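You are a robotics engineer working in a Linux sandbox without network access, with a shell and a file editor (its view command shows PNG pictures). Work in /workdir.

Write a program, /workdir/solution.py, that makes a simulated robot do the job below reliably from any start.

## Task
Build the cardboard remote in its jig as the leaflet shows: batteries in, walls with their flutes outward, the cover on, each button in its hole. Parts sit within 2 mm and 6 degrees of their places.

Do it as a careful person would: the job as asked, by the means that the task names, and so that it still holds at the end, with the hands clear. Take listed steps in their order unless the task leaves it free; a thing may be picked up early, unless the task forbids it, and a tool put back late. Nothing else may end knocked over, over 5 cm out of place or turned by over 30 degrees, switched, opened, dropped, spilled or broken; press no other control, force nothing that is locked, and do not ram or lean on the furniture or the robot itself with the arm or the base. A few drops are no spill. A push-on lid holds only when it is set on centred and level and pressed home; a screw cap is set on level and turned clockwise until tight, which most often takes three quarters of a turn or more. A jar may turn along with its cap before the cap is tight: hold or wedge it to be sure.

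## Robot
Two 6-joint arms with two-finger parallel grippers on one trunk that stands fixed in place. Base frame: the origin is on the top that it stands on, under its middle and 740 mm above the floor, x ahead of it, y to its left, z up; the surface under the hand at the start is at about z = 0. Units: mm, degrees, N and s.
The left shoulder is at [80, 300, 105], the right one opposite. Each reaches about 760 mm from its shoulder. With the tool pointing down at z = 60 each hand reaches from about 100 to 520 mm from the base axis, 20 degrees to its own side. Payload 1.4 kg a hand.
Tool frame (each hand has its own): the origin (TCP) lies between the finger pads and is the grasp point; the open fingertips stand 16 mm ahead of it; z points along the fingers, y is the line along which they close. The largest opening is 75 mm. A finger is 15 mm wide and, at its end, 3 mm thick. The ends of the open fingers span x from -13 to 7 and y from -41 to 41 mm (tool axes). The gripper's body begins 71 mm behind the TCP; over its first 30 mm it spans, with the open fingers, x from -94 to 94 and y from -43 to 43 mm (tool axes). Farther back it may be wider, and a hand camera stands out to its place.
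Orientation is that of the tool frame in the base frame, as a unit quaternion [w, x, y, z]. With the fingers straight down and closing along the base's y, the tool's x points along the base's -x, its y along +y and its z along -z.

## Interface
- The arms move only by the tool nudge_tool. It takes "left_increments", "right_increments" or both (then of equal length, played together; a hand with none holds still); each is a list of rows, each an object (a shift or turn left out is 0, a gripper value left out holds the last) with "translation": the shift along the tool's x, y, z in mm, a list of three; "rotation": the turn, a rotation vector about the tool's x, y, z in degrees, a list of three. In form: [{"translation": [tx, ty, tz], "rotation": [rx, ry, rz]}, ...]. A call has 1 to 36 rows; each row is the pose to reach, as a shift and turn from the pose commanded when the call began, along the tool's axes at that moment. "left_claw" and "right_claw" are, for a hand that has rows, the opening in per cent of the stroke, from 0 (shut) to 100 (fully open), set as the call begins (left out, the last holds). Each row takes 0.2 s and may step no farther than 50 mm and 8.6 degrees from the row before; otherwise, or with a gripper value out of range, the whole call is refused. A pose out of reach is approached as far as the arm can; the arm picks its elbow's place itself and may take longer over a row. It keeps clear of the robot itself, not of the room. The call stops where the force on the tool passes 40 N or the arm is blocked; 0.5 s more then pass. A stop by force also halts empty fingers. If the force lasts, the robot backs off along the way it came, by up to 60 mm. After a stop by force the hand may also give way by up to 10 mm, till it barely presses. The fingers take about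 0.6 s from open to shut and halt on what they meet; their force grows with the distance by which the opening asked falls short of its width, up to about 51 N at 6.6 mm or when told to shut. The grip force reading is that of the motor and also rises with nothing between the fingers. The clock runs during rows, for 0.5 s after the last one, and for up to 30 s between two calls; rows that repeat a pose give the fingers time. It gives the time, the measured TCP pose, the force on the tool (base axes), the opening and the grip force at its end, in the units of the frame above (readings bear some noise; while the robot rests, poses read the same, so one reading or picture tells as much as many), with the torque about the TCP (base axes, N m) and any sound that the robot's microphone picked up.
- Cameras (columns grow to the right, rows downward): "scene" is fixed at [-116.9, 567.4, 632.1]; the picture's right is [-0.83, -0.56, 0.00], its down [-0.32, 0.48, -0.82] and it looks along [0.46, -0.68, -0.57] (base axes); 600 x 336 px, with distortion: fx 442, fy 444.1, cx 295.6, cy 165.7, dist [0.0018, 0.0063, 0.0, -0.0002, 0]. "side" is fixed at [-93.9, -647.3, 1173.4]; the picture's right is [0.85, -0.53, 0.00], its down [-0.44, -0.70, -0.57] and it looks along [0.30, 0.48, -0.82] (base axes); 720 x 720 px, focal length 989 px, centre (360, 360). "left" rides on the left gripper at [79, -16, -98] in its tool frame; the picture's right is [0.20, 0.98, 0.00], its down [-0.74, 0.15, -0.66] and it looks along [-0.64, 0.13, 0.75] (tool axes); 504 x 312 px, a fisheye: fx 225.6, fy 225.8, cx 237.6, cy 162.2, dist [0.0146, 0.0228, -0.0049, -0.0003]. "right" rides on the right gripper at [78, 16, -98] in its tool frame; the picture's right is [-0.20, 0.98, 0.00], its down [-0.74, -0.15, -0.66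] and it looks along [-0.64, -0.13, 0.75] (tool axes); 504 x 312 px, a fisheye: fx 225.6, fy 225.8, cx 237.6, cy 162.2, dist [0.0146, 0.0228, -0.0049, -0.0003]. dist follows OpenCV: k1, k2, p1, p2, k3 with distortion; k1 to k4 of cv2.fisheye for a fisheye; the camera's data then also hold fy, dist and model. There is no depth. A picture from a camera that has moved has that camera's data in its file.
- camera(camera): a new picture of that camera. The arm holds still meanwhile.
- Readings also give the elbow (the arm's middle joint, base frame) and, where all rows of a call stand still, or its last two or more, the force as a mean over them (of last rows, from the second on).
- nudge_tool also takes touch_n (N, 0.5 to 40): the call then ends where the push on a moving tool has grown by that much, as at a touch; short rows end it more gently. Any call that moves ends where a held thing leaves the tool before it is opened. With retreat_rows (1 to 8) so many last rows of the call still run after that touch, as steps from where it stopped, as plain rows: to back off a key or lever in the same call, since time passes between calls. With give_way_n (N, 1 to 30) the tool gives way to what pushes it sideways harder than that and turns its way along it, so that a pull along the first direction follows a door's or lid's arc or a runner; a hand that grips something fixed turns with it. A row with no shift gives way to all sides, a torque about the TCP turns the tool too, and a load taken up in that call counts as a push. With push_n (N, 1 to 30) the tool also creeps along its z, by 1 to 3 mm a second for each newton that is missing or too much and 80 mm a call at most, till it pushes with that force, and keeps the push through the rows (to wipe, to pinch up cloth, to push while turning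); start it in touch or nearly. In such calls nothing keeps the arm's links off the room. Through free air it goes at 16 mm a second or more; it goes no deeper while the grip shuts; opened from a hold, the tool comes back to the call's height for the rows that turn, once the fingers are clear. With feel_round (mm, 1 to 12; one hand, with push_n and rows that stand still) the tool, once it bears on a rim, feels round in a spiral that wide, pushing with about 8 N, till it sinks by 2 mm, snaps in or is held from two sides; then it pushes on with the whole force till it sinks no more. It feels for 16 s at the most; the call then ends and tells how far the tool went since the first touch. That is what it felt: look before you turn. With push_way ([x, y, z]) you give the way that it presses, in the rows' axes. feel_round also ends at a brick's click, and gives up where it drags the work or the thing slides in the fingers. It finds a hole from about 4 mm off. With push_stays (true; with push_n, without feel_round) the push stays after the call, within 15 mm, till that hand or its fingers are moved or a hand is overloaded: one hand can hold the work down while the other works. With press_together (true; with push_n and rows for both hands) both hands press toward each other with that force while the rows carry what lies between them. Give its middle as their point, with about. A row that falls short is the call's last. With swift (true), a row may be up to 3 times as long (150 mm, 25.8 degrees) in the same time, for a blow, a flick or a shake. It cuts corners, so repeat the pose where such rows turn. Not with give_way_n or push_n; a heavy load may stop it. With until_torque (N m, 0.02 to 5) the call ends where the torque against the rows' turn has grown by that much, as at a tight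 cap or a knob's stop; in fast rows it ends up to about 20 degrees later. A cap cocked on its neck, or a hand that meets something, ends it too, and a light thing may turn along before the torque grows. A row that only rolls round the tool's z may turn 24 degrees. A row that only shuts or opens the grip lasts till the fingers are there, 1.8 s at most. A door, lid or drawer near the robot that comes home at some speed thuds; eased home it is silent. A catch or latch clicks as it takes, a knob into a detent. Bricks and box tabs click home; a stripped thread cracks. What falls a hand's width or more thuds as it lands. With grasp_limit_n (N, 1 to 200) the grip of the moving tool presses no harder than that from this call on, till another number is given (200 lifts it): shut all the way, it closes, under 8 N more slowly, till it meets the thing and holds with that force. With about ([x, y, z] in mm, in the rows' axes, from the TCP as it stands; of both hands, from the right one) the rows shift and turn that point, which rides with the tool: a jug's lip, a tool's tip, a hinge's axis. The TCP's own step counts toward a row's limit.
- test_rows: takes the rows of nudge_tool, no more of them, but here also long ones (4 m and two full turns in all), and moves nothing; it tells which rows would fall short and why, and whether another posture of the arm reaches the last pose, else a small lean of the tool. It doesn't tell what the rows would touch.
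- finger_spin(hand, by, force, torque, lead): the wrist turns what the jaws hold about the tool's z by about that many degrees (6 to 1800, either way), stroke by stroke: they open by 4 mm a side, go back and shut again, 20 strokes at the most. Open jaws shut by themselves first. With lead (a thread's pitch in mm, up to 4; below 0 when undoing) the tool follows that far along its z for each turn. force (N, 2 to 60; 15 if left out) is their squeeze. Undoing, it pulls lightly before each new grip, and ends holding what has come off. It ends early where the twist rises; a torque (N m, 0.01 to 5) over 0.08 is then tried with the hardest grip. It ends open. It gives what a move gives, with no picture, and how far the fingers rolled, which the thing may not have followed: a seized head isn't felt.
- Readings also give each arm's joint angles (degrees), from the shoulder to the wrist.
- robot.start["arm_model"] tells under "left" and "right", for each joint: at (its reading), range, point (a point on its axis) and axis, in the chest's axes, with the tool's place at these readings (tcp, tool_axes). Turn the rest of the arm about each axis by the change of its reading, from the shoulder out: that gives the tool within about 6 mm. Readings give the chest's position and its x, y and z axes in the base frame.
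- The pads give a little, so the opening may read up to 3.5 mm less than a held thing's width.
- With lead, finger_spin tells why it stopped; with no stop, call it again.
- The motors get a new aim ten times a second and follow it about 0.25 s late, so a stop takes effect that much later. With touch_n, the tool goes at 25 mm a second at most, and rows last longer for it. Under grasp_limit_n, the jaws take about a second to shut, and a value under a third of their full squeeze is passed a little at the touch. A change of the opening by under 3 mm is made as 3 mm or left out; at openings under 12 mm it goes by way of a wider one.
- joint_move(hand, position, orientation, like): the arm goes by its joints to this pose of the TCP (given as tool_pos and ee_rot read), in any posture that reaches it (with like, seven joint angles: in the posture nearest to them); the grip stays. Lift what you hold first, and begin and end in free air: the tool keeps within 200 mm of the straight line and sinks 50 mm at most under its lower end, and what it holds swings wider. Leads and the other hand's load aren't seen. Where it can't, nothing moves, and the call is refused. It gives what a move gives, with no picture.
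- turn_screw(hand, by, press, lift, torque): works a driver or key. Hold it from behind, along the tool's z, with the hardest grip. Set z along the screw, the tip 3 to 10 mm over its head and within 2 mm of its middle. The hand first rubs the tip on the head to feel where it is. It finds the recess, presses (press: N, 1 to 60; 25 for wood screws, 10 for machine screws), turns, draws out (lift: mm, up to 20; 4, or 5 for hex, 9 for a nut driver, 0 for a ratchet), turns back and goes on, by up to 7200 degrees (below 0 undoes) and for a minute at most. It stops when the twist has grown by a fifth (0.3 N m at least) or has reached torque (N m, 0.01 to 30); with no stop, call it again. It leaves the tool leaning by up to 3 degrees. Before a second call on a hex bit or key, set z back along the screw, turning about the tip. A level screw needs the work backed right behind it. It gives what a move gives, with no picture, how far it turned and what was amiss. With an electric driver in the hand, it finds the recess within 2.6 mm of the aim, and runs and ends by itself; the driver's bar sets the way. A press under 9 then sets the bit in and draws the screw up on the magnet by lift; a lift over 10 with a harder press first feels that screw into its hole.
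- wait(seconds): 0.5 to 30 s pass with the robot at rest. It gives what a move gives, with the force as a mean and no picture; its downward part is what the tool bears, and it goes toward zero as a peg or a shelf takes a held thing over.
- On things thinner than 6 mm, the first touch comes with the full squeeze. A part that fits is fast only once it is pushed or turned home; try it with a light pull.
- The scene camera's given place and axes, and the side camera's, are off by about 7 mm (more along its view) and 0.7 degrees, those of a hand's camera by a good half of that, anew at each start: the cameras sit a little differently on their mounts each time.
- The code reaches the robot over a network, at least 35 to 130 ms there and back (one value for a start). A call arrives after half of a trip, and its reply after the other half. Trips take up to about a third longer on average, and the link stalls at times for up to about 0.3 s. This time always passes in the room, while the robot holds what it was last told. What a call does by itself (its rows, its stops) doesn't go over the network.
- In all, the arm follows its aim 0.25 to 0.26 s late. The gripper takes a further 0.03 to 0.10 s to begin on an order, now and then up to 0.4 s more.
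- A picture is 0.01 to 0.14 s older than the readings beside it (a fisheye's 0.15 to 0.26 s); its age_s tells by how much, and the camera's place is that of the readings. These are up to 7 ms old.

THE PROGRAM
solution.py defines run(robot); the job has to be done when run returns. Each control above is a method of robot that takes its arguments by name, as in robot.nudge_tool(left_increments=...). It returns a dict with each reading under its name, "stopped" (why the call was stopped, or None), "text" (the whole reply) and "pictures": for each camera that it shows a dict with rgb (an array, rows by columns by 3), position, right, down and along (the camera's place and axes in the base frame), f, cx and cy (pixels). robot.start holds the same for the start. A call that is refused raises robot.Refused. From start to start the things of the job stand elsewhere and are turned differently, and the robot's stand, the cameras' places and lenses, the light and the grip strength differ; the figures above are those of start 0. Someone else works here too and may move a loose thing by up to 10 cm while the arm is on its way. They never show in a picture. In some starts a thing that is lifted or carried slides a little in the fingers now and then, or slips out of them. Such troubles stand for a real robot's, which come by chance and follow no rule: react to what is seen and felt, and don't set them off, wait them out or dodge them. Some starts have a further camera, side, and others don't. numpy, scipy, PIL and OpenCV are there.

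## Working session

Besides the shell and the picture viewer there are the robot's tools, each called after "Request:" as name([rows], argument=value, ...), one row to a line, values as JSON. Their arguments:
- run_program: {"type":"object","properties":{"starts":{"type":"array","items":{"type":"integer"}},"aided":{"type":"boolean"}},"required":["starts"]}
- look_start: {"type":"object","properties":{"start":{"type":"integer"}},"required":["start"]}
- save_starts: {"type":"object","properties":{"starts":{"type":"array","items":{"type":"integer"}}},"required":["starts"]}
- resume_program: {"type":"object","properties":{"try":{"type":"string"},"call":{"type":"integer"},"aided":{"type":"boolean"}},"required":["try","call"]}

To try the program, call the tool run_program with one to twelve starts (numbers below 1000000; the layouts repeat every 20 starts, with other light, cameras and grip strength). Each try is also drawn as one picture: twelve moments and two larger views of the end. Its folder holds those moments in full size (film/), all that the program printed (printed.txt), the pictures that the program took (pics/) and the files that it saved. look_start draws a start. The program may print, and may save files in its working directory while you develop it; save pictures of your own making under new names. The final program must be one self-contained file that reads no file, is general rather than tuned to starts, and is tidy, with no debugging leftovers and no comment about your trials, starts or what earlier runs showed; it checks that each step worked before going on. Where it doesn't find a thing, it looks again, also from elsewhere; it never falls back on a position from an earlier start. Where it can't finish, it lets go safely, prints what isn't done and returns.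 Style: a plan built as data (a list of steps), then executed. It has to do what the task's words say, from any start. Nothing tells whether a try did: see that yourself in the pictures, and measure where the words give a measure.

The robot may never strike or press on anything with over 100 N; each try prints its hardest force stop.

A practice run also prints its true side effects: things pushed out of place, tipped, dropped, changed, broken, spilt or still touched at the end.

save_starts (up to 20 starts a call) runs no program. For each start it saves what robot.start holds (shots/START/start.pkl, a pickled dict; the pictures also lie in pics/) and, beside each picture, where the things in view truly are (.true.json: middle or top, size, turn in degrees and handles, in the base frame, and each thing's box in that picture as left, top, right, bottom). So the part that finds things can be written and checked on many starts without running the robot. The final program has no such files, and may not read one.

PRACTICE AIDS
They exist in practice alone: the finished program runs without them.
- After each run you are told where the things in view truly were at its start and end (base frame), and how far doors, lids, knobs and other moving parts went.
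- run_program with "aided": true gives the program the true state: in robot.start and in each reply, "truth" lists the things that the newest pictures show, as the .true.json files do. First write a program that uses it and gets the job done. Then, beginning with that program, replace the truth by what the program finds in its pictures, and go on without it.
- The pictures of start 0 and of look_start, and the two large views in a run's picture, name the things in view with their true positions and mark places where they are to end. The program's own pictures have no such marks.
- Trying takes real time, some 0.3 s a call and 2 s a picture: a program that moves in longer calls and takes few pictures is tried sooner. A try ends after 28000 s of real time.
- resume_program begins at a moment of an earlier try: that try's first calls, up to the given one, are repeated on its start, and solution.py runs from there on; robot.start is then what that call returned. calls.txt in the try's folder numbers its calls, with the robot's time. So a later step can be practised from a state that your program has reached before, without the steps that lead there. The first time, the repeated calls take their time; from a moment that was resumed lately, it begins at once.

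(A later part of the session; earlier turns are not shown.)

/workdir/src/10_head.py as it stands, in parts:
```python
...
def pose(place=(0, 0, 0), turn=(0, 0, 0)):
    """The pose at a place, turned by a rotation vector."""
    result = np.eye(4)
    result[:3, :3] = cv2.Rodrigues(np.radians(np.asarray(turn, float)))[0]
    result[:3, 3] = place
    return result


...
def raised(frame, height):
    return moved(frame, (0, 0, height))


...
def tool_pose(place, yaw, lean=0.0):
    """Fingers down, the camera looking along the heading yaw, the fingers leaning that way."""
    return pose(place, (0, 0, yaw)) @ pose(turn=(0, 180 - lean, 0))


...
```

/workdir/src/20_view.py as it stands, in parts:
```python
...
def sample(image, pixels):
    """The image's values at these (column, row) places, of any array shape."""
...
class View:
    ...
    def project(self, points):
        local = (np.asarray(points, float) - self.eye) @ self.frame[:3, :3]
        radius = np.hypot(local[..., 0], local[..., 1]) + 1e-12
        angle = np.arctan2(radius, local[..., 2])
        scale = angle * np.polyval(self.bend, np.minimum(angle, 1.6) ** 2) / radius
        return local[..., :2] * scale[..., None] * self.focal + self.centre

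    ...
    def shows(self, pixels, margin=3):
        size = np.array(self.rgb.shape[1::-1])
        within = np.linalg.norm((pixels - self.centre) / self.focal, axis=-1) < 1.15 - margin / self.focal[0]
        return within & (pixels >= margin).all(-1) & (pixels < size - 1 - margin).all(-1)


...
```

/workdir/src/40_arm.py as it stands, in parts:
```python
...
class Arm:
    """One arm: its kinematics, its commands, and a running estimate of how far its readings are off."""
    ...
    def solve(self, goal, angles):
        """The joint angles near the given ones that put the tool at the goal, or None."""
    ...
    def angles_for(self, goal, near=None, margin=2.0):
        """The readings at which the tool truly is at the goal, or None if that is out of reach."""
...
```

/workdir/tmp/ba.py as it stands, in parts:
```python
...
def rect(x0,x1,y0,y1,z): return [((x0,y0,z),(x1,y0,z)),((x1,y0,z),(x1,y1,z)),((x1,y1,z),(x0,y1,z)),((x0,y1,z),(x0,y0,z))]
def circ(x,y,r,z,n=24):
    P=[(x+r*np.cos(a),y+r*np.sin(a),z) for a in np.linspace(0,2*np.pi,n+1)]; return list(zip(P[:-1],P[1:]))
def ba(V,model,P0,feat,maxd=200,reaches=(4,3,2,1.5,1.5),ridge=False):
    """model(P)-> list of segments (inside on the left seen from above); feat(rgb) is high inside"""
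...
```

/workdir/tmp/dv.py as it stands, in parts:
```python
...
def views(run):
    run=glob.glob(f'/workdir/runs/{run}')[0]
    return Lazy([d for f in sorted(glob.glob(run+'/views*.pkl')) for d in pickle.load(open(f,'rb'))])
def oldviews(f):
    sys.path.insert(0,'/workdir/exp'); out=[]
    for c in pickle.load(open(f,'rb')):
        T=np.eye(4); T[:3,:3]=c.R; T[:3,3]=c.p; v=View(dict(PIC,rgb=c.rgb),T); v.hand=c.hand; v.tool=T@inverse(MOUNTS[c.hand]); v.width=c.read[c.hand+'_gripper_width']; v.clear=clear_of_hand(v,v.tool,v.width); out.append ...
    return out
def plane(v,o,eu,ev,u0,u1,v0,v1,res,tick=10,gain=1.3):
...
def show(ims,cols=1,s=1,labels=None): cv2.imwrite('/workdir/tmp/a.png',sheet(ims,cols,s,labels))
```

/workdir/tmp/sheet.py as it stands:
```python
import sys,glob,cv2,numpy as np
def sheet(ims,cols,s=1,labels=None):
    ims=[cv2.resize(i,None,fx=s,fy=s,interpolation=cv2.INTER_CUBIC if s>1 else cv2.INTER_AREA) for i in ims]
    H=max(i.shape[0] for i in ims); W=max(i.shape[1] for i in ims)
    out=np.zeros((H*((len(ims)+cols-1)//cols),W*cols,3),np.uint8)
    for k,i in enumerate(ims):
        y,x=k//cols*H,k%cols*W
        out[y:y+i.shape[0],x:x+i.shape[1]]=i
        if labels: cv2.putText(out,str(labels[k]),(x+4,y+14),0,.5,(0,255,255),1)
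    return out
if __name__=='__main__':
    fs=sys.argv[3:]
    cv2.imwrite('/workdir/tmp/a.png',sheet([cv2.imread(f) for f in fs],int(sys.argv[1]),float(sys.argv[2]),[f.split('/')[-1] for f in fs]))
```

```bash
cd /workdir && cat tmp/dv.py tmp/ba.py; cat shots/0/pics/*scene*.true.json | head -80
```

```text
import sys,glob,pickle,os
sys.path.insert(0,'/workdir/tmp')
from sheet import sheet
for f in sorted(glob.glob('/workdir/src/*.py')): exec(compile(open(f).read(),f,'exec'),globals())
np.set_printoptions(precision=2,suppress=True,linewidth=200)
PIC=dict(f=225.6,fy=225.8,cx=237.6,cy=162.2,dist=[0.0146,0.0228,-0.0049,-0.0003])
def mkview(d):
    v=View(dict(PIC,rgb=cv2.imdecode(d['png'],1)),d['frame'])
    for k in d:
        if k!='png': setattr(v,k,d[k])
    v.clear=clear_of_hand(v,v.tool,v.width); return v
class Lazy:
    def __init__(s,D): s.D=D; s.c={}
    def __len__(s): return len(s.D)
    def __getitem__(s,i):
        if i not in s.c:
            if len(s.c)>60: s.c.clear()
            s.c[i]=mkview(s.D[i])
        return s.c[i]
def views(run):
    run=glob.glob(f'/workdir/runs/{run}')[0]
    return Lazy([d for f in sorted(glob.glob(run+'/views*.pkl')) for d in pickle.load(open(f,'rb'))])
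def oldviews(f):
    sys.path.insert(0,'/workdir/exp'); out=[]
    for c in pickle.load(open(f,'rb')):
        T=np.eye(4); T[:3,:3]=c.R; T[:3,3]=c.p; v=View(dict(PIC,rgb=c.rgb),T); v.hand=c.hand; v.tool=T@inverse(MOUNTS[c.hand]); v.width=c.read[c.hand+'_gripper_width']; v.clear=clear_of_hand(v,v.tool,v.width); out.append(v)
    return out
def plane(v,o,eu,ev,u0,u1,v0,v1,res,tick=10,gain=1.3):
    us=np.arange(u0,u1,res*np.sign(u1-u0)); vs=np.arange(v0,v1,res*np.sign(v1-v0)); U,V=np.meshgrid(us,vs)
    uv=v.project(np.array(o)+U[...,None]*np.array(eu)+V[...,None]*np.array(ev)).astype(np.float32)
    im=cv2.convertScaleAbs(cv2.remap(v.rgb,uv[...,0],uv[...,1],cv2.INTER_CUBIC)[...,::-1].clip(0),alpha=gain)
    tu=[t for t in range(-1000,1000,tick) if min(u0,u1)<t<max(u0,u1)]; tv=[t for t in range(-1000,1000,tick) if min(v0,v1)<t<max(v0,v1)]
    for u in tu:
        a=int(round(abs(u-u0)/res)); cv2.putText(im,str(u),(a-10,10),0,.35,(0,255,255))
        for w in tv: cv2.circle(im,(a,int(round(abs(w-v0)/res))),1,(255,255,0),-1)
    for w in tv: cv2.putText(im,str(w),(0,int(abs(w-v0)/res)+4),0,.35,(0,255,255))
    return im
def top(v,z,x0,x1,y0,y1,res,**k): return plane(v,(0,0,z),(0,1,0),(1,0,0),y1,y0,x1,x0,res,**k)
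def crop(v,P,size=(100,100),s=4,gain=1.3,marks=()):
    c=np.round(v.project(P)); im=cv2.getRectSubPix(v.rgb,(size[0]+1,size[1]+1),tuple(c))
    im=cv2.convertScaleAbs(cv2.resize(im,None,fx=s,fy=s,interpolation=cv2.INTER_CUBIC)[...,::-1].clip(0),alpha=gain)
    for pts,col in marks:
        for p in pts: cv2.circle(im,tuple(np.round((p-c+np.array(size)/2+.5)*s-.5).astype(int)),0,col,-1)
    return im
def show(ims,cols=1,s=1,labels=None): cv2.imwrite('/workdir/tmp/a.png',sheet(ims,cols,s,labels))
from dv import *
def seg(a,b,step=1.5,trim=1.0):
    a,b=np.array(a,float),np.array(b,float); return a,b
def rect(x0,x1,y0,y1,z): return [((x0,y0,z),(x1,y0,z)),((x1,y0,z),(x1,y1,z)),((x1,y1,z),(x0,y1,z)),((x0,y1,z),(x0,y0,z))]
def circ(x,y,r,z,n=24):
    P=[(x+r*np.cos(a),y+r*np.sin(a),z) for a in np.linspace(0,2*np.pi,n+1)]; return list(zip(P[:-1],P[1:]))
def ba(V,model,P0,feat,maxd=200,reaches=(4,3,2,1.5,1.5),ridge=False):
    """model(P)-> list of segments (inside on the left seen from above); feat(rgb) is high inside"""
    names=list(P0); x=np.array([P0[k] for k in names],float); x0=x.copy()
    S=np.array(model(**P0),float); L=np.linalg.norm(S[:,1]-S[:,0],axis=1); n=np.maximum(1,(L/1.5).astype(int))
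    si=np.repeat(np.arange(len(S)),n); t=np.concatenate([np.linspace(1.3/l,1-1.3/l,k) if k>1 else [.5] for l,k in zip(L,n)])
    def pts(x):
        S=np.array(model(**dict(zip(names,x))),float); return S[si,0]+(S[si,1]-S[si,0])*t[:,None],unit(S[si,1]-S[si,0])
    F=[cv2.GaussianBlur(feat(v.rgb).astype(np.float32),(0,0),.6) for v in V]
    for reach in reaches:
        P,W=pts(x); dP=[pts(x+.01*e)[0] for e in np.eye(len(x))]; H=np.eye(len(x))*.05; g=-.05*(x-x0); E=[]
        off=np.arange(-reach-1.5,reach+1.51,.25)
        for v,f in zip(V,F):
            u,nr=edge_normals(v,P,W); ok=v.shows(u,5)&(sample(v.clear,u)>.99)&(np.linalg.norm(P-v.eye,axis=1)<maxd)
            if ok.sum()<3: continue
            u,nr=u[ok],nr[ok]; pr=sample(f,u[:,None]+nr[:,None]*off[:,None]); r=pr[:,8:]-pr[:,:-8]
            if ridge: r=2*pr[:,4:-4]-pr[:,8:]-pr[:,:-8]
            e,s=peak_offsets(r,r*np.exp(-.5*(off[4:-4]/reach)**2),off[4:-4])
            J=np.stack([((v.project(d[ok])-u)*nr).sum(1)/.01 for d in dP],1); w=(s>3)/(1+(3*e/reach)**2)**2
            H+=(J.T*w)@J; g+=(J.T*w)@e; E.append(e)
        x+=np.linalg.solve(H,g)
    print(' '.join(f'{k}={a:.2f}' for k,a in zip(names,x)),'| med',np.median(np.abs(np.concatenate(E))).round(2),len(np.concatenate(E)))
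    return dict(zip(names,x))
if __name__=='__main__':
    A=oldviews('tmp/cams3.pkl'); B=oldviews('tmp/cams6b.pkl'); C=views('008*'); V=A[3:]+B+[C[i] for i in range(15)]
    grey=lambda c:c.min(2)
    ba(V,lambda x0,x1,y0,y1,z:rect(x0,x1,y0,y1,z),dict(x0=-29,x1=29,y0=-105,y1=105,z=15),lambda c:c[...,2])
    for sx in(1,-1):
        for sy in(1,-1): ba(V,lambda x,y,w,l,z:rect(x-w/2,x+w/2,y-l/2,y+l/2,z),dict(x=24.5*sx,y=60*sy,w=5,l=31,z=15),lambda c:-grey(c))
    for sy in(1,-1): ba(V,lambda x,y,w,l,z:rect(x-l/2,x+l/2,y-w/2,y+w/2,z),dict(x=0,y=100*sy,w=5,l=25,z=15),lambda c:-grey(c))
    ba(V,lambda x0,x1,y0,y1,z:rect(x0,x1,y0,y1,z),dict(x0=-20,x1=20,y0=-96,y1=45,z=21),lambda c:c[...,0]-c[...,1])
    V=A[3:]+B
    ba(V,lambda x,y,w,l,z:rect(x-w/2,x+w/2,y-l/2,y+l/2,z),dict(x=65,y=-240,w=52.5,l=204.5,z=24),grey,ridge=True)
    ba(V,lambda y,d,z:[((55,y+d*k,z),(75,y+d*k,z)) for k in range(-3,4)],dict(y=-159,d=4.6,z=24),grey,ridge=True,reaches=(2,2,1.5))
    show([top(B[i],24,30,100,-350,-130,1/7,gain=3) for i in(19,20,21)])
{"time_s": 0.0, "things": [{"name": "long wall", "centre": [449.0, 180.0, 21.0], "size": [205.0, 4.0, 22.0], "yaw": 90.0, "tilt": 0, "foot_top_z": [10.0, 32.0], "box": [126, 218, 190, 270]}, {"name": "long wall", "centre": [384.0, 180.0, 21.0], "size": [205.0, 4.0, 22.0], "yaw": -90.0, "tilt": 0, "foot_top_z": [10.0, 32.0], "box": [151, 235, 207, 286]}, {"name": "short wall", "centre": [304.0, 195.0, 21.0], "size": [43.0, 4.0, 22.0], "yaw": 0.0, "tilt": 0, "foot_top_z": [10.0, 32.0], "box": [211, 261, 226, 276]}, {"name": "short wall", "centre": [304.0, 255.0, 21.0], "size": [43.0, 4.0, 22.0], "yaw": 180.0, "tilt": 0, "foot_top_z": [10.0, 32.0], "box": [187, 282, 208, 301]}, {"name": "battery", "centre": [324.0, 115.0, 16.0], "size": [10.0, 10.0, 44.0], "yaw":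 -135.0, "tilt": 90, "foot_top_z": [11.0, 21.0]}, {"name": "battery", "centre": [276.0, 115.0, 16.0], "size": [10.0, 10.0, 44.0], "yaw": -135.0, "tilt": 90, "foot_top_z": [11.0, 21.0]}, {"name": "keypad cover", "centre": [454.0, -290.0, 20.0], "size": [210.0, 58.0, 9.0], "yaw": -90.0, "tilt": 0, "foot_top_z": [15.0, 24.0], "box": [268, 110, 330, 151]}, {"name": "round button", "centre": [329.0, -206.0, 18.0], "size": [14.0, 14.0, 20.0], "yaw": -111.0, "tilt": 0, "foot_top_z": [8.0, 28.0], "box": [322, 155, 328, 165]}, {"name": "round button", "centre": [301.0, -175.0, 18.0], "size": [14.0, 14.0, 20.0], "yaw": 59.0, "tilt": 0, "foot_top_z": [8.0, 28.0], "box": [325, 165, 331, 175]}, {"name": "arrow button", "centre": [323.0, -342.0, 18.0], "size": [29.0, 29.0, 20.0], "yaw": -109.0, "tilt": 0, "foot_top_z": [8.0, 28.0], "box": [347, 129, 360, 142]}, {"name": "square button", "centre": [304.0, 1.0, 18.0], "size": [13.0, 13.0, 20.0], "yaw": 77.0, "tilt": 0, "foot_top_z": [8.0, 28.0], "box": [279, 205, 288, 217]}, {"name": "square button", "centre": [295.0, -37.0, 18.0], "size": [13.0, 13.0, 20.0], "yaw": 163.0, "tilt": 0, "foot_top_z": [8.0, 28.0], "box": [293, 196, 302, 209]}, {"name": "square button", "centre": [335.0, -149.0, 18.0], "size": [13.0, 13.0, 20.0], "yaw": -6.0, "tilt": 0, "foot_top_z": [8.0, 28.0], "box": [306, 165, 314, 176]}, {"name": "square button", "centre": [517.0, -314.0, 18.0], "size": [13.0, 13.0, 20.0], "yaw": -96.0, "tilt": 0, "foot_top_z": [8.0, 28.0], "box": [283, 116, 290, 125]}, {"name": "bar button", "centre": [354.0, -276.0, 18.0], "size": [26.0, 12.0, 20.0], "yaw": -18.0, "tilt": 0, "foot_top_z": [8.0, 28.0], "box": [325, 138, 336, 149]}, {"name": "bar button", "centre": [379.0, -352.0, 18.0], "size": [26.0, 12.0, 20.0], "yaw": -65.0, "tilt":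 0, "foot_top_z": [8.0, 28.0], "box": [334, 123, 339, 133]}]}
```

View /workdir/start0/pics/000_side.png

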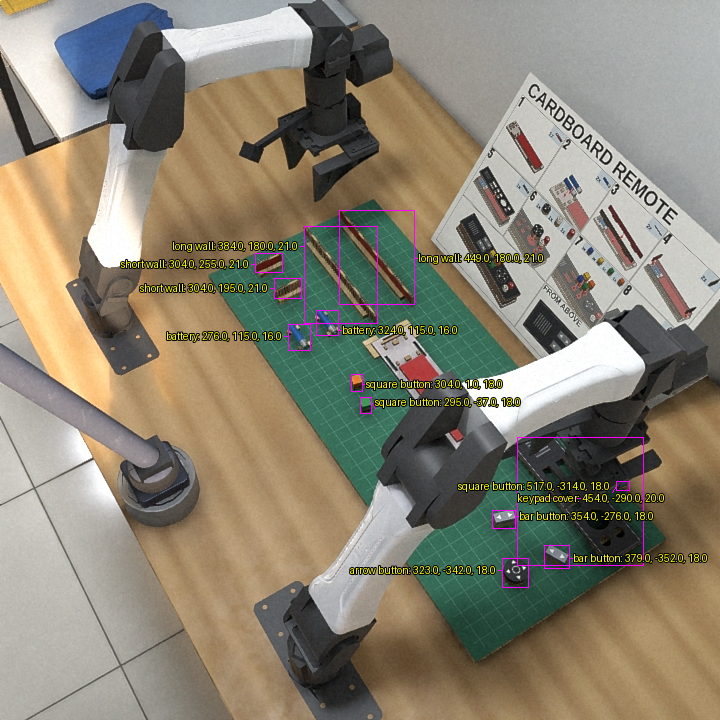

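View /workdir/tmp/a.png

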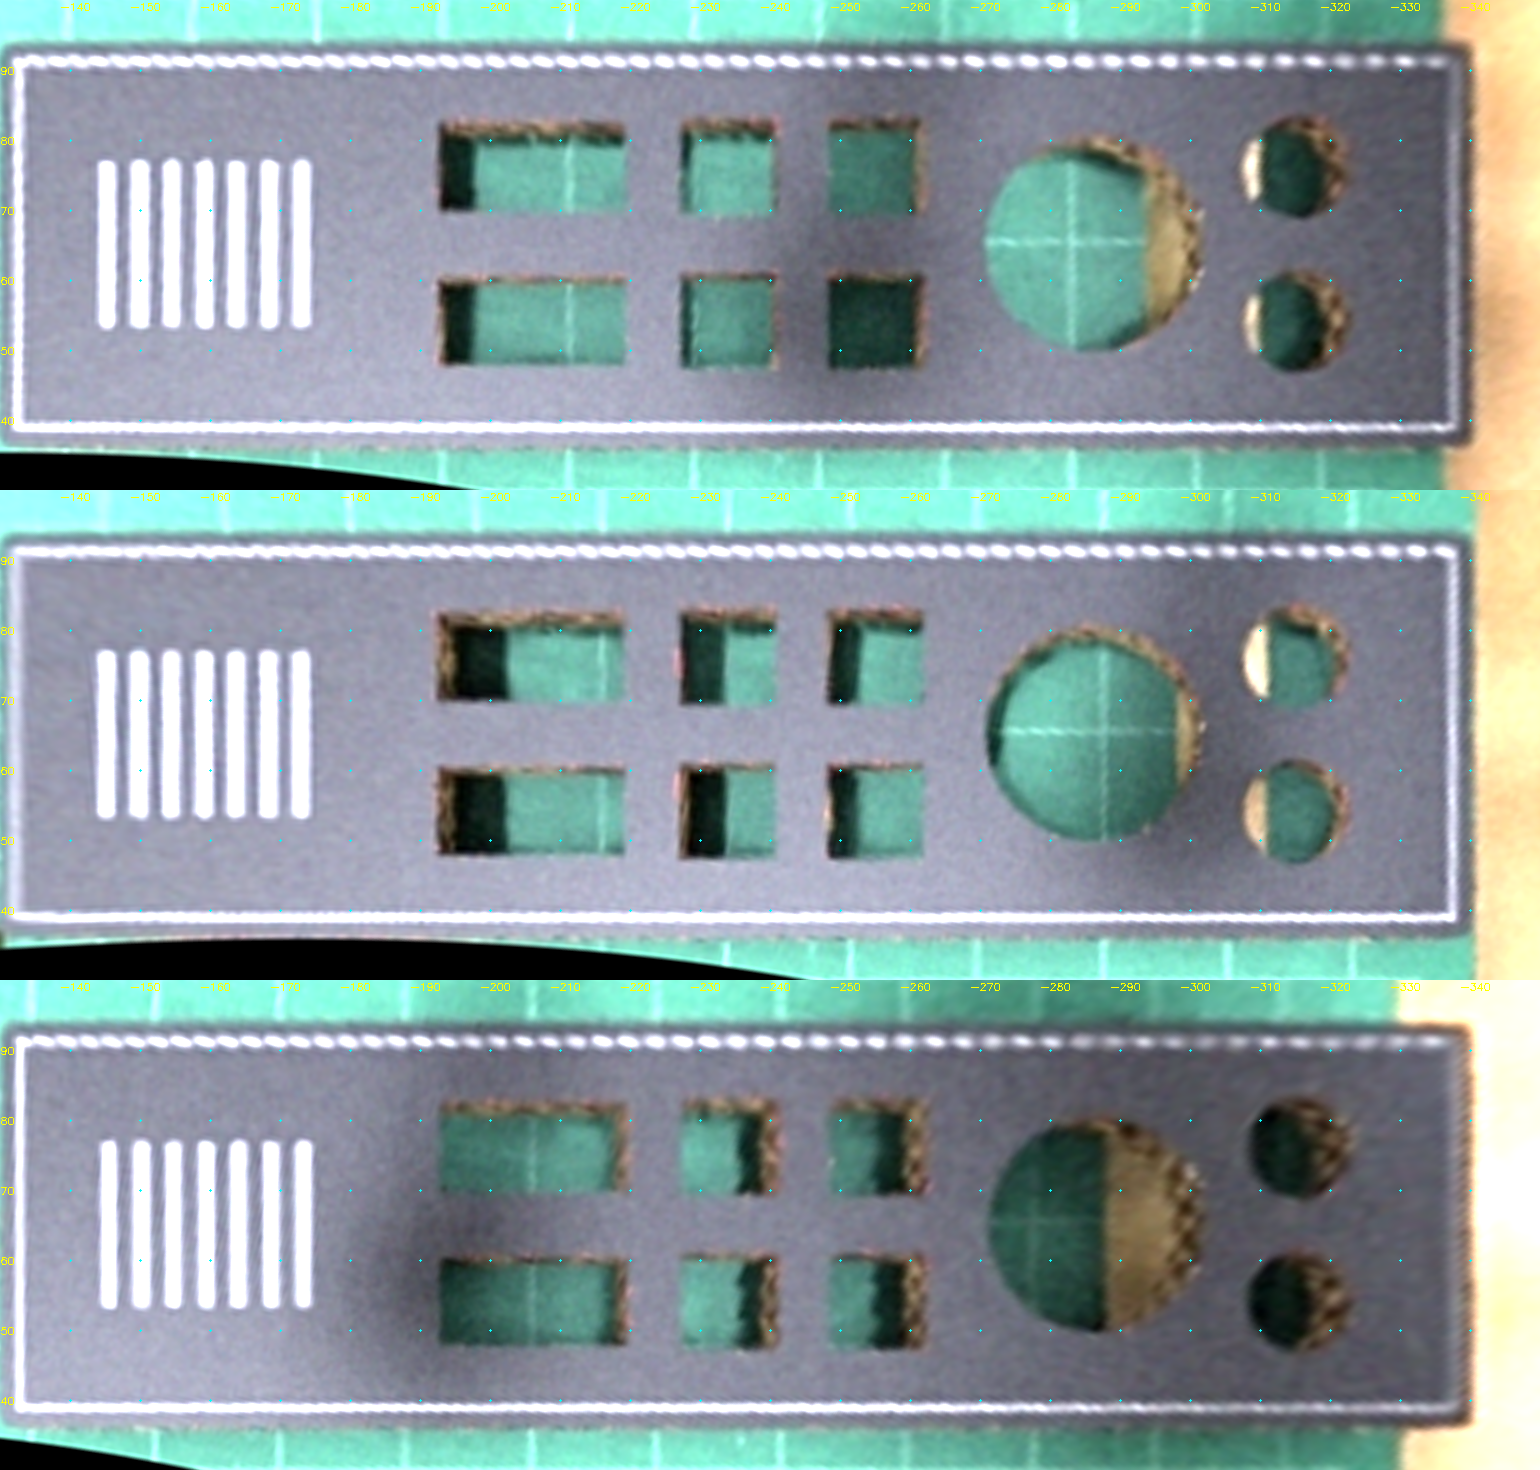

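```bash
cd /workdir && cat runs/008_start5/say.txt; ls runs/008_start5 runs/008_start5/film; cat tmp/sheet.py
```

```text
[5 v-1 t4] mount [-5.58  1.21  3.43  0.    0.04 -0.16] 0.8992248062015504
[5 v-1 t4] True True [-339.95    4.19    0.  ]
[10 v-1 t8] mount [ 4.36  1.27 -4.45  0.12  0.05  0.19] 0.8178294573643411
[10 v-1 t8] True True [-340.55    5.63    0.  ]
[12 v0 t13] above err [ 1.67  1.48 -0.56  0.73  0.03 -0.02] innov [ 1.52  1.01 -0.33] True w 24.0 [1.3, -1.3, 0.2]
[14 v1 t17] at err [ 0.31 -0.31 -0.64  0.12 -0.06 -0.25] innov [-0.05 -0.14  0.25] True w 24.0 [0.1, 0.3, 0.2]
[16 v2 t20] shut err [ 0.3  -0.28 -0.65  0.12 -0.06 -0.23] innov [-0.13 -0.04  0.04] True w 9.8 [-1.0, -0.7, 0.4]
[19 v3 t23] lifted err [-1.69  1.64 -5.74  0.74  0.53 -0.23] innov [ 0.22 -0.71 -0.3 ] True w 9.8 [-1.0, 0.2, -2.3]
[22 v4 t30] hover err [ 0.57 -0.94  0.35 -0.1  -0.18  0.14] innov [-0.42  0.21 -0.16] True w 9.8 [1.6, -1.0, 0.1]
[24 v5 t33] hover err [-0.24 -0.01 -1.05  0.15 -0.02  0.05] innov [ 0.41  0.14 -0.1 ] True w 9.8 [-0.3, 1.5, -1.3]
[26 v6 t39] down err [-0.57  0.6   3.07  0.17 -0.38 -0.07] innov [-0.32 -0.52  0.36] True w 9.8 [-2.8, 3.2, 1.3]
[28 v7 t44] down err [-0.53  0.56  3.06  0.08 -0.49  0.09] innov [-0.18 -0.06  0.45] True w 9.8 [-3.7, 3.3, 2.0]
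[30 v8 t47] down err [-0.38  0.5   3.05  0.18 -0.39 -0.05] innov [-0.33 -0.32  0.44] True w 9.8 [-1.0, 0.5, 2.9]
[33 v9 t50] open err [-0.3   0.41  3.06  0.29 -0.27 -0.03] innov [0.05 0.1  0.46] True w 14.9 [-0.5, 1.2, -0.6]
[36 v10 t54] left err [-2.52  0.82 -7.32  0.96  0.76 -0.13] innov [ 0.18 -0.71 -0.35] True w 60.2 [-1.4, 0.6, -2.9]
[38 v11 t57] above err [-0.88 -1.15 -0.48 -0.1   0.2  -0.08] innov [ 0.09 -1.16  1.29] True w 18.6 [3.7, -1.9, 0.1]
[40 v12 t62] at err [-1.35  1.05  0.44  0.07  0.09  0.01] innov [-0.05  0.63  0.12] True w 18.6 [-0.8, 0.7, -0.9]
[42 v13 t65] shut err [-0.66  0.89  0.44  0.05 -0.08 -0.02] innov [ 0.22 -0.14  0.13] True w 3.8 [-0.5, -0.6, 0.2]
[45 v14 t68] lifted err [-1.93  0.81 -6.57  0.52  0.81  0.15] innov [ 0.08 -1.31 -0.69] True w 3.8 [-4.2, 1.6, -2.8]
[48 v15 t76] hover err [-0.79  1.69 -0.67  0.43 -0.09 -0.1 ] innov [-0.31  0.17 -0.71] True w 3.8 [-3.1, 4.4, -1.8]
[50 v16 t79] hover err [ 0.02  1.23  0.99  0.1  -0.18 -0.04] innov [0.15 0.37 0.06] True w 3.8 [-1.8, 2.5, 0.4]
[52 v17 t84] down err [-0.49  0.49  6.93 -0.32 -0.64  0.09] innov [0.28 1.02 0.54] True w 3.8 [-1.8, 1.3, 2.6]
[54 v18 t89] down err [-0.35  0.46  6.91 -0.62 -0.87  0.01] innov [-0.37  0.28  0.7 ] True w 3.8 [-3.1, 2.9, 1.7]
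[56 v19 t92] down err [-0.16  0.32  6.94 -0.57 -0.6   0.08] innov [0.12 0.45 0.75] True w 3.8 [-2.6, 3.7, 2.1]
[59 v20 t96] open err [-0.08  0.11  7.13 -0.23 -0.71 -0.03] innov [-0.3   0.03  0.54] True w 9.7 [-0.6, 1.4, 2.2]
[62 v21 t99] left err [-0.15  0.25 -4.21  0.27  0.05  0.23] innov [ 0.19  0.14 -0.35] True w 59.8 [-3.4, 3.9, -2.6]
[64 v22 t104] above err [-1.59 -0.68 -1.1  -0.02  0.6  -0.17] innov [-0.32 -1.36  0.14] True w 18.2 [1.1, -0.7, 0.5]
[66 v23 t108] at err [-1.02  0.52 -0.49  0.08  0.28  0.4 ] innov [0.33 1.21 0.18] True w 18.2 [-1.2, 1.2, -1.0]
[68 v24 t111] shut err [-0.55  0.44 -0.42  0.08  0.18  0.22] innov [ 0.11  0.49 -0.02] True w 3.8 [1.2, -0.4, 0.6]
[71 v25 t114] lifted err [-1.57  0.91 -6.26  0.55  0.66  0.14] innov [ 0.28 -0.27 -0.48] True w 3.8 [-1.1, 0.6, -2.7]
[74 v26 t122] hover err [ 0.04  0.22 -1.73  0.23 -0.13 -0.13] innov [-0.1   0.94 -0.8 ] True w 3.8 [2.6, -3.4, 1.4]
[76 v27 t125] hover err [-1.33 -0.07  0.15 -0.01  0.07 -0.16] innov [-0.34 -0.46  0.16] True w 3.8 [-0.8, -0.7, 0.4]
[78 v28 t131] down err [-0.69  0.15  6.17 -0.46  0.03  0.09] innov [0.24 0.37 0.57] True w 3.8 [-1.8, 2.2, 2.5]
[80 v29 t136] down err [-0.7   0.18  6.03 -0.5  -0.32 -0.02] innov [0.54 0.8  0.62] True w 3.8 [0.1, -0.2, 4.0]
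[82 v30 t138] down err [-0.6   0.15  6.02 -0.47 -0.41 -0.09] innov [-0.16  0.17  0.71] True w 3.8 [-0.8, 0.8, 4.3]
[85 v31 t142] open err [-0.26 -0.06  6.03 -0.14 -0.11 -0.03] innov [0.08 0.06 0.25] True w 9.8 [-0.5, 0.1, -0.4]
[88 v32 t146] left err [-0.97  1.29 -7.04  0.75  0.39  0.1 ] innov [ 0.38 -0.25 -0.42] True w 59.8 [0.4, -0.9, -1.8]
[90 v33 t150] above err [ 0.1  19.04 -0.11 -0.47 -0.08  0.06] innov [ 0.24 19.07  0.87] True w 17.8 [2.9, -1.4, 1.2]
[92 v34 t156] at err [ 0.6   4.67 -1.88 -0.63 -0.04 -0.11] innov [0.34 4.   0.08] True w 17.8 [-0.5, 0.1, 0.3]
[94 v35 t158] shut err [ 0.5   4.68 -1.85 -0.62 -0.01 -0.1 ] innov [ 0.63  2.15 -0.05] True w 0.0 [-0.3, -0.5, 0.2]
[97 v36 t161] lifted err [-2.75  2.85 -5.46 -0.42  0.61 -0.05] innov [ 0.66  2.54 -0.56] True w 0.0 [0.5, 0.1, -2.7]
[97 v36 t161] Traceback (most recent call last):
  File "solution.py", line 606, in run
    job(L,tool_pose((-85,245,32+9),0),tool_pose((0,-99.5,30+9),0),4,15,4)
    ~~~^^^^^^^^^^^^^^^^^^^^^^^^^^^^^^^^^^^^^^^^^^^^^^^^^^^^^^^^^^^^^^^^^^
  File "solution.py", line 590, in job
    arm.glide(raised(dst,35),20); arm.creep(raised(dst,depth+4),3); rep(arm,raised(dst,depth+4),'hover')
    ~~~~~~~~~^^^^^^^^^^^^^^^^^^^
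  File "solution.py", line 532, in glide
    path = self.line(goal, stride)
  File "solution.py", line 519, in line
    raise Trouble(f"the {self.hand} arm does not reach that far")
<run_path>.Trouble: the left arm does not reach that far

runs/008_start5:
calls.txt
film
film.png
log.pkl
pics
printed.txt
say.txt
solution.py
views00.pkl

runs/008_start5/film:
00_0s.png
01_13s.png
02_26s.png
03_39s.png
04_52s.png
05_65s.png
06_85s.png
07_98s.png
08_111s.png
09_125s.png
10_144s.png
11_162s.png
import sys,glob,cv2,numpy as np
def sheet(ims,cols,s=1,labels=None):
    ims=[cv2.resize(i,None,fx=s,fy=s,interpolation=cv2.INTER_CUBIC if s>1 else cv2.INTER_AREA) for i in ims]
    H=max(i.shape[0] for i in ims); W=max(i.shape[1] for i in ims)
    out=np.zeros((H*((len(ims)+cols-1)//cols),W*cols,3),np.uint8)
    for k,i in enumerate(ims):
        y,x=k//cols*H,k%cols*W
        out[y:y+i.shape[0],x:x+i.shape[1]]=i
        if labels: cv2.putText(out,str(labels[k]),(x+4,y+14),0,.5,(0,255,255),1)
    return out
if __name__=='__main__':
    fs=sys.argv[3:]
    cv2.imwrite('/workdir/tmp/a.png',sheet([cv2.imread(f) for f in fs],int(sys.argv[1]),float(sys.argv[2]),[f.split('/')[-1] for f in fs]))
```

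```bash
cd /workdir && cat > tmp/t10.py <<'E'
from ba import *
A=oldviews('tmp/cams3.pkl'); B=oldviews('tmp/cams6b.pkl'); C=views('008*'); V=A[3:]+B
grey=lambda c:c.min(2)
ba(V,lambda x,y,w,l,z:rect(x-w/2,x+w/2,y-l/2,y+l/2,z),dict(x=65,y=-235,w=52.5,l=204.5,z=24),grey,ridge=True)
ba(V,lambda y,d,z:[((55,y+d*k,z),(75,y+d*k,z)) for k in range(-3,4)],dict(y=-159,d=4.6,z=24),grey,ridge=True,reaches=(2,2,1.5))
sat=lambda c:np.abs(c[...,1]-c[...,0])*3+np.abs(c[...,2]-c[...,0]*1.1)*2
ba(V,lambda x,y,w,l:rect(x-w/2,x+w/2,y-l/2,y+l/2,24.35),dict(x=65,y=-235,w=58,l=210),lambda c:-sat(c))
for x in(54,76):
    for y,w,l in((-206,12.6,26.6),(-234,13.6,13.6),(-255,13.6,13.6)):
        ba(V,lambda x,y,w,l:rect(x-w/2,x+w/2,y-l/2,y+l/2,24.35),dict(x=x,y=y,w=w,l=l),sat,reaches=(2,2,1.5))
    ba(V,lambda x,y,r:circ(x,y,r,24.35),dict(x=x,y=-315,r=7.3),sat,reaches=(2,2,1.5))
ba(V,lambda x,y,r:circ(x,y,r,24.35),dict(x=65,y=-286,r=15),sat,reaches=(2,2,1.5))
show([cv2.convertScaleAbs(C[i].rgb[...,::-1],alpha=1.3) for i in (10,11,14,21,32,33)],2,1.5,labels=[10,11,14,21,32,33])
E
python tmp/t10.py
```

```text
x=64.99 y=-234.97 w=52.14 l=204.37 z=24.39 | med 0.16 3256
y=-159.32 d=4.61 z=24.31 | med 0.15 1060
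x=64.99 y=-235.00 w=58.01 l=210.19 | med 0.25 3264
x=54.29 y=-205.90 w=12.95 l=26.83 | med 0.42 531
x=54.21 y=-234.07 w=13.62 l=13.63 | med 0.57 401
x=54.21 y=-254.99 w=13.62 l=13.83 | med 0.55 427
x=54.17 y=-315.24 r=7.49 | med 0.55 203
x=76.29 y=-205.93 w=13.01 l=26.76 | med 0.32 497
x=76.39 y=-234.06 w=14.02 l=13.69 | med 0.43 335
x=76.32 y=-255.10 w=13.91 l=13.60 | med 0.49 377
x=76.27 y=-315.19 r=7.44 | med 0.43 197
x=65.27 y=-286.10 r=15.40 | med 0.42 489
```

View /workdir/tmp/a.png

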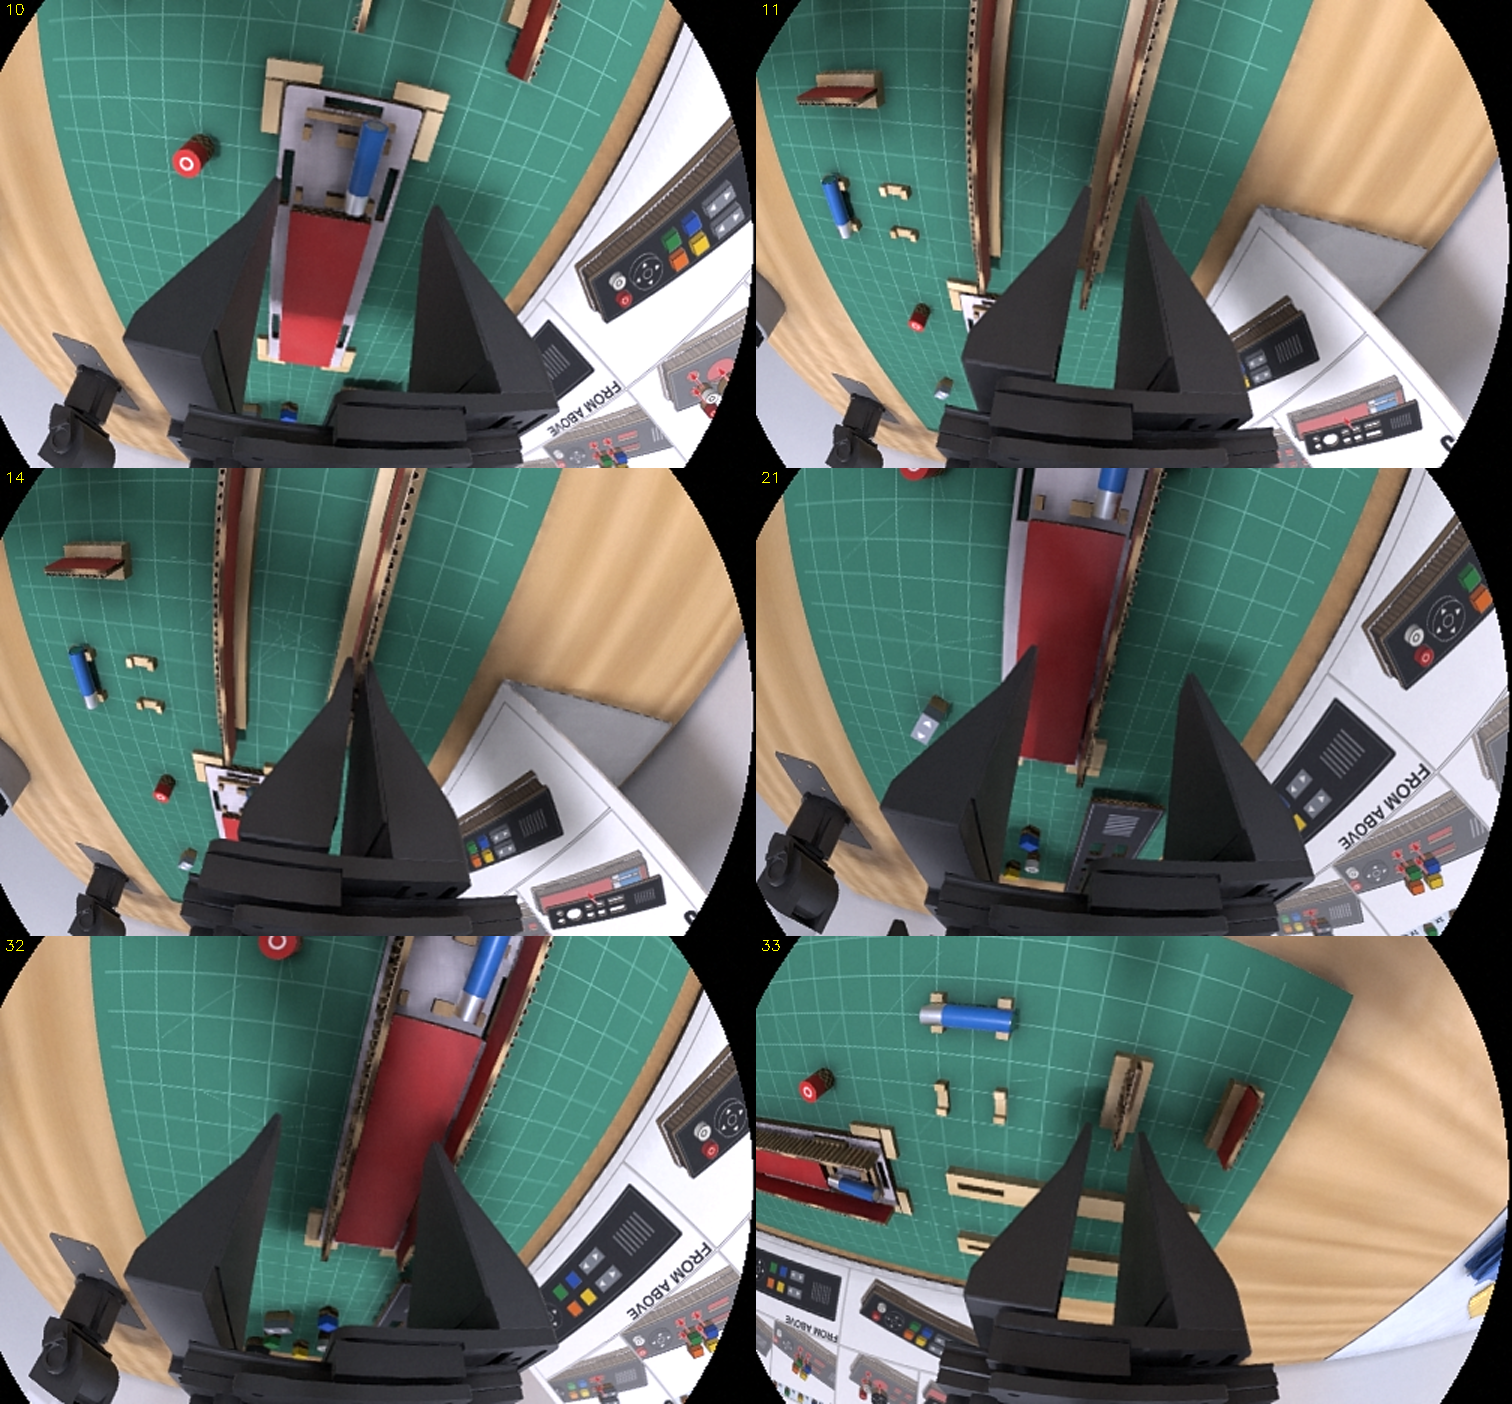

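```bash
cd /workdir
cat > tmp/t11.py <<'E'
from dv import *
import json,time
class R: pass
r=R(); r.start=pickle.load(open('shots/0/start.pkl','rb'))
L,Rr=Arm(r,'left'),Arm(r,'right')
print(L.limits.T, L.pivots, L.axes, L.rest, L.rest_tool)
J={}
for s in range(20):
    th={}
    for f in glob.glob(f'shots/{s}/pics/*.true.json'):
        for t in json.load(open(f))['things']: th[(t['name'],tuple(t['centre']))]=t
    c=[t for t in th.values() if 'cover' in t['name']][0]['centre']; j=(c[0]-65,c[1]+235); J.setdefault(j,[]).append(s)
    odd=[(t['name'],np.array(t['centre'])-(*j,0),t['yaw'],t['tilt']) for t in th.values() if 'button' in t['name'] and t['tilt']>3]
    other=[(t['name'],np.array(t['centre'])-(*j,0),t.get('size')) for t in th.values() if not any(k in t['name'] for k in('button','wall','cover','battery'))]
    if odd or other: print(s,j,odd,other)
def minlean(a,p,yaw,up=35):
    for l in (0,5,10,15,20,25,30,35,40,45,-10,-20,-30):
        g=tool_pose(p,yaw,l)@pose((0,0,-11))
        if a.angles_for(g,margin=3) is not None and a.angles_for(raised(g,up),margin=2) is not None: return l
for j,s in sorted(J.items()):
    x,y=j
    print(j,s,'batt',minlean(L,(x+10,y+70,22),-90),'long',minlean(L,(x+24,y,28),-90),minlean(L,(x+60,y+235,28),-90),'short',minlean(L,(x,y-100,30),0,28),'coverR',minlean(Rr,(x,y,36),90,20),minlean(Rr,(x,y-40,36),90,20),'coverL',minlean(L,(x+65,y-235,24),-90),minlean(L,(x+65,y-195,24),-90),
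     'btnR',minlean(Rr,(x+11,y-80,42),45,25),minlean(Rr,(x+11,y+29,42),90,25),'btnL',minlean(L,(x+11,y-80,42),-45,25),minlean(L,(x+11,y+29,42),-90,25))
E
python tmp/t11.py
```

```text
[[-148.  -88.    2.  -88.    2. -118.]
 [ 173.  118.  175.   88.  178.  118.]] [[ 59.9 300.   64.2]
 [ 79.9 299.8 105.1]
 [190.5 298.9 344.8]
 [442.2 296.7 361.7]
 [481.  296.4 287.4]
 [441.1 296.5 252.4]] [[ 0.    0.   -1.  ]
 [ 0.01  1.    0.  ]
 [ 0.01  1.    0.  ]
 [ 0.01  1.    0.  ]
 [ 1.   -0.01 -0.01]
 [ 0.01  0.01  1.  ]] [ 0.49 24.77 75.15 80.64 89.58  0.53] [[ -1.    -0.    -0.01 395.8 ]
 [ -0.     1.    -0.01 295.5 ]
 [  0.01  -0.01  -1.   121.9 ]
 [  0.     0.     0.     1.  ]]
3 (339.0, -55.0) [('arrow button', array([ -51., -357.,   15.]), 6.0, 30)] []
5 (339.0, -5.0) [('square button', array([ 150., -288.,    7.]), 41.0, 90)] []
8 (389.0, 45.0) [('arrow button', array([ -56., -372.,   15.]), -179.0, 90)] []
10 (339.0, -5.0) [('round button', array([ -27., -367.,    7.]), 1.0, 90)] []
14 (289.0, -55.0) [('square button', array([ 149., -262.,    7.]), 90.0, 90), ('bar button', array([ -22., -359.,   15.]), 117.0, 27)] []
18 (389.0, 95.0) [('square button', array([ 144., -244.,    7.]), 88.0, 90)] []
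19 (389.0, 145.0) [('square button', array([ -29., -364.,    7.]), -166.0, 90)] []
(289.0, -55.0) [14] batt 0 long 0 0 short 20 coverR 0 0 coverL None 45 btnR 0 0 btnL 15 0
(339.0, -55.0) [3] batt 0 long 10 0 short 30 coverR 0 0 coverL None None btnR 0 0 btnL 20 0
(339.0, -5.0) [5, 9, 10, 12, 13, 15] batt 0 long 0 0 short 15 coverR 0 0 coverL None 45 btnR 0 0 btnL 10 0
(339.0, 145.0) [7] batt 0 long 0 0 short 0 coverR 20 15 coverL 20 15 btnR 10 30 btnL 0 0
(389.0, -55.0) [0, 11, 17] batt 0 long 15 0 short 40 coverR 0 0 coverL None None btnR 0 0 btnL 25 10
(389.0, 45.0) [2, 6, 8] batt 0 long 0 0 short 10 coverR 10 5 coverL None 45 btnR 5 20 btnL 10 0
(389.0, 95.0) [1, 4, 16, 18] batt 0 long 0 0 short 5 coverR 20 10 coverL 40 35 btnR 10 30 btnL 5 0
(389.0, 145.0) [19] batt 0 long 0 0 short 0 coverR 30 20 coverL 30 25 btnR 15 40 btnL 0 0
```

```bash
cd /workdir && cat > tmp/t12.py <<'E'
from dv import *
class R: pass
r=R(); r.start=pickle.load(open('shots/0/start.pkl','rb'))
L,Rr=Arm(r,'left'),Arm(r,'right')
for dx in (0,-10):
  for l in (20,25,30,35,40):
    for up in (0,26):
        g=raised(tool_pose((389+dx,-155,29),0,l)@pose((0,0,-11)),up)
        near=L.rest.copy(); near[0]=55; near[5]=55; near[1]=70; near[2]=40
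        print(dx,l,up,L.solve(g,near))
E
python tmp/t12.py; python tmp/sheet.py 2 1.0 runs/008_start5/film/06_85s.png runs/008_start5/film/10_144s.png shots/18/pics/*scene.png shots/14/pics/*scene.png
```

```text
0 20 0 None
0 20 26 None
0 25 0 None
0 25 26 None
0 30 0 None
0 30 26 None
0 35 0 [ 59.93  61.48  33.6   65.6  119.77  54.75]
0 35 26 None
0 40 0 [ 61.33  56.02  45.68  56.38 124.33  54.48]
0 40 26 [ 61.33  57.19  37.55  63.34 124.33  54.48]
-10 20 0 None
-10 20 26 None
-10 25 0 None
-10 25 26 None
-10 30 0 None
-10 30 26 None
-10 35 0 [ 60.88  59.03  38.23  63.93 120.08  55.79]
-10 35 26 [ 60.88  62.56  25.4   73.23 120.08  55.79]
-10 40 0 [ 62.31  54.46  48.52  55.72 124.7   55.58]
-10 40 26 [ 62.31  55.23  41.16  62.31 124.7   55.58]
```

View /workdir/tmp/a.png

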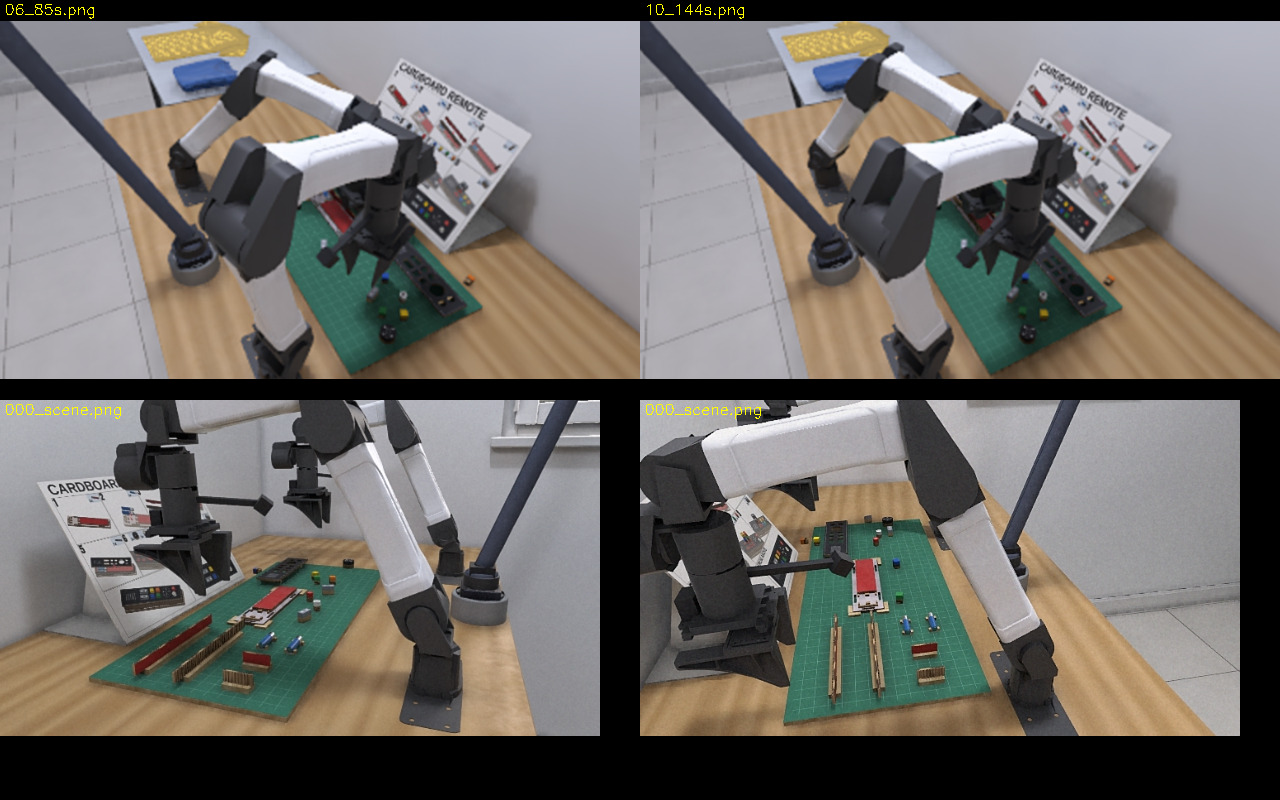

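```bash
cd /workdir && cat > tmp/t13.py <<'E'
from dv import *
from scipy.optimize import minimize
C=views('008*'); V=[C[i] for i in(10,11,21,32)]
G=[cv2.GaussianBlur(v.rgb.mean(2),(0,0),1.5) for v in V]
U,W=np.meshgrid(np.arange(-200,200,3.),np.arange(10,200,3.))
def cost(p):
    x0,t=p; P=np.stack([x0+W*np.sin(np.radians(t)),U,W*np.cos(np.radians(t))],-1); I=[];M=[]
    for v,g in zip(V,G):
        u=v.project(P); M.append(v.shows(u)&(sample(v.clear,u)>.9)&(u[...,0]>385)); I.append(sample(g,u))
    c=0
    for i in range(len(V)):
        for j in range(i):
            m=M[i]&M[j]
            if m.sum()>100: c+=np.corrcoef(I[i][m],I[j][m])[0,1]
    return -c
b=min(((cost((x,t)),x,t) for x in range(135,180,5) for t in range(10,45,4))); r=minimize(cost,b[1:],method='Nelder-Mead'); print(r.x,r.fun)
x0,t=r.x; e=(np.sin(np.radians(t)),0,np.cos(np.radians(t)))
A=oldviews('tmp/cams3.pkl')
show([plane(v,(x0,0,0),(0,1,0),e,260,-260,330,-30,.7,tick=50,gain=1) for v in [C[11],C[21],A[4],A[8]]],2)
E
python tmp/t13.py
```

```text
[149.03  30.45] -2.9982664294436128
```

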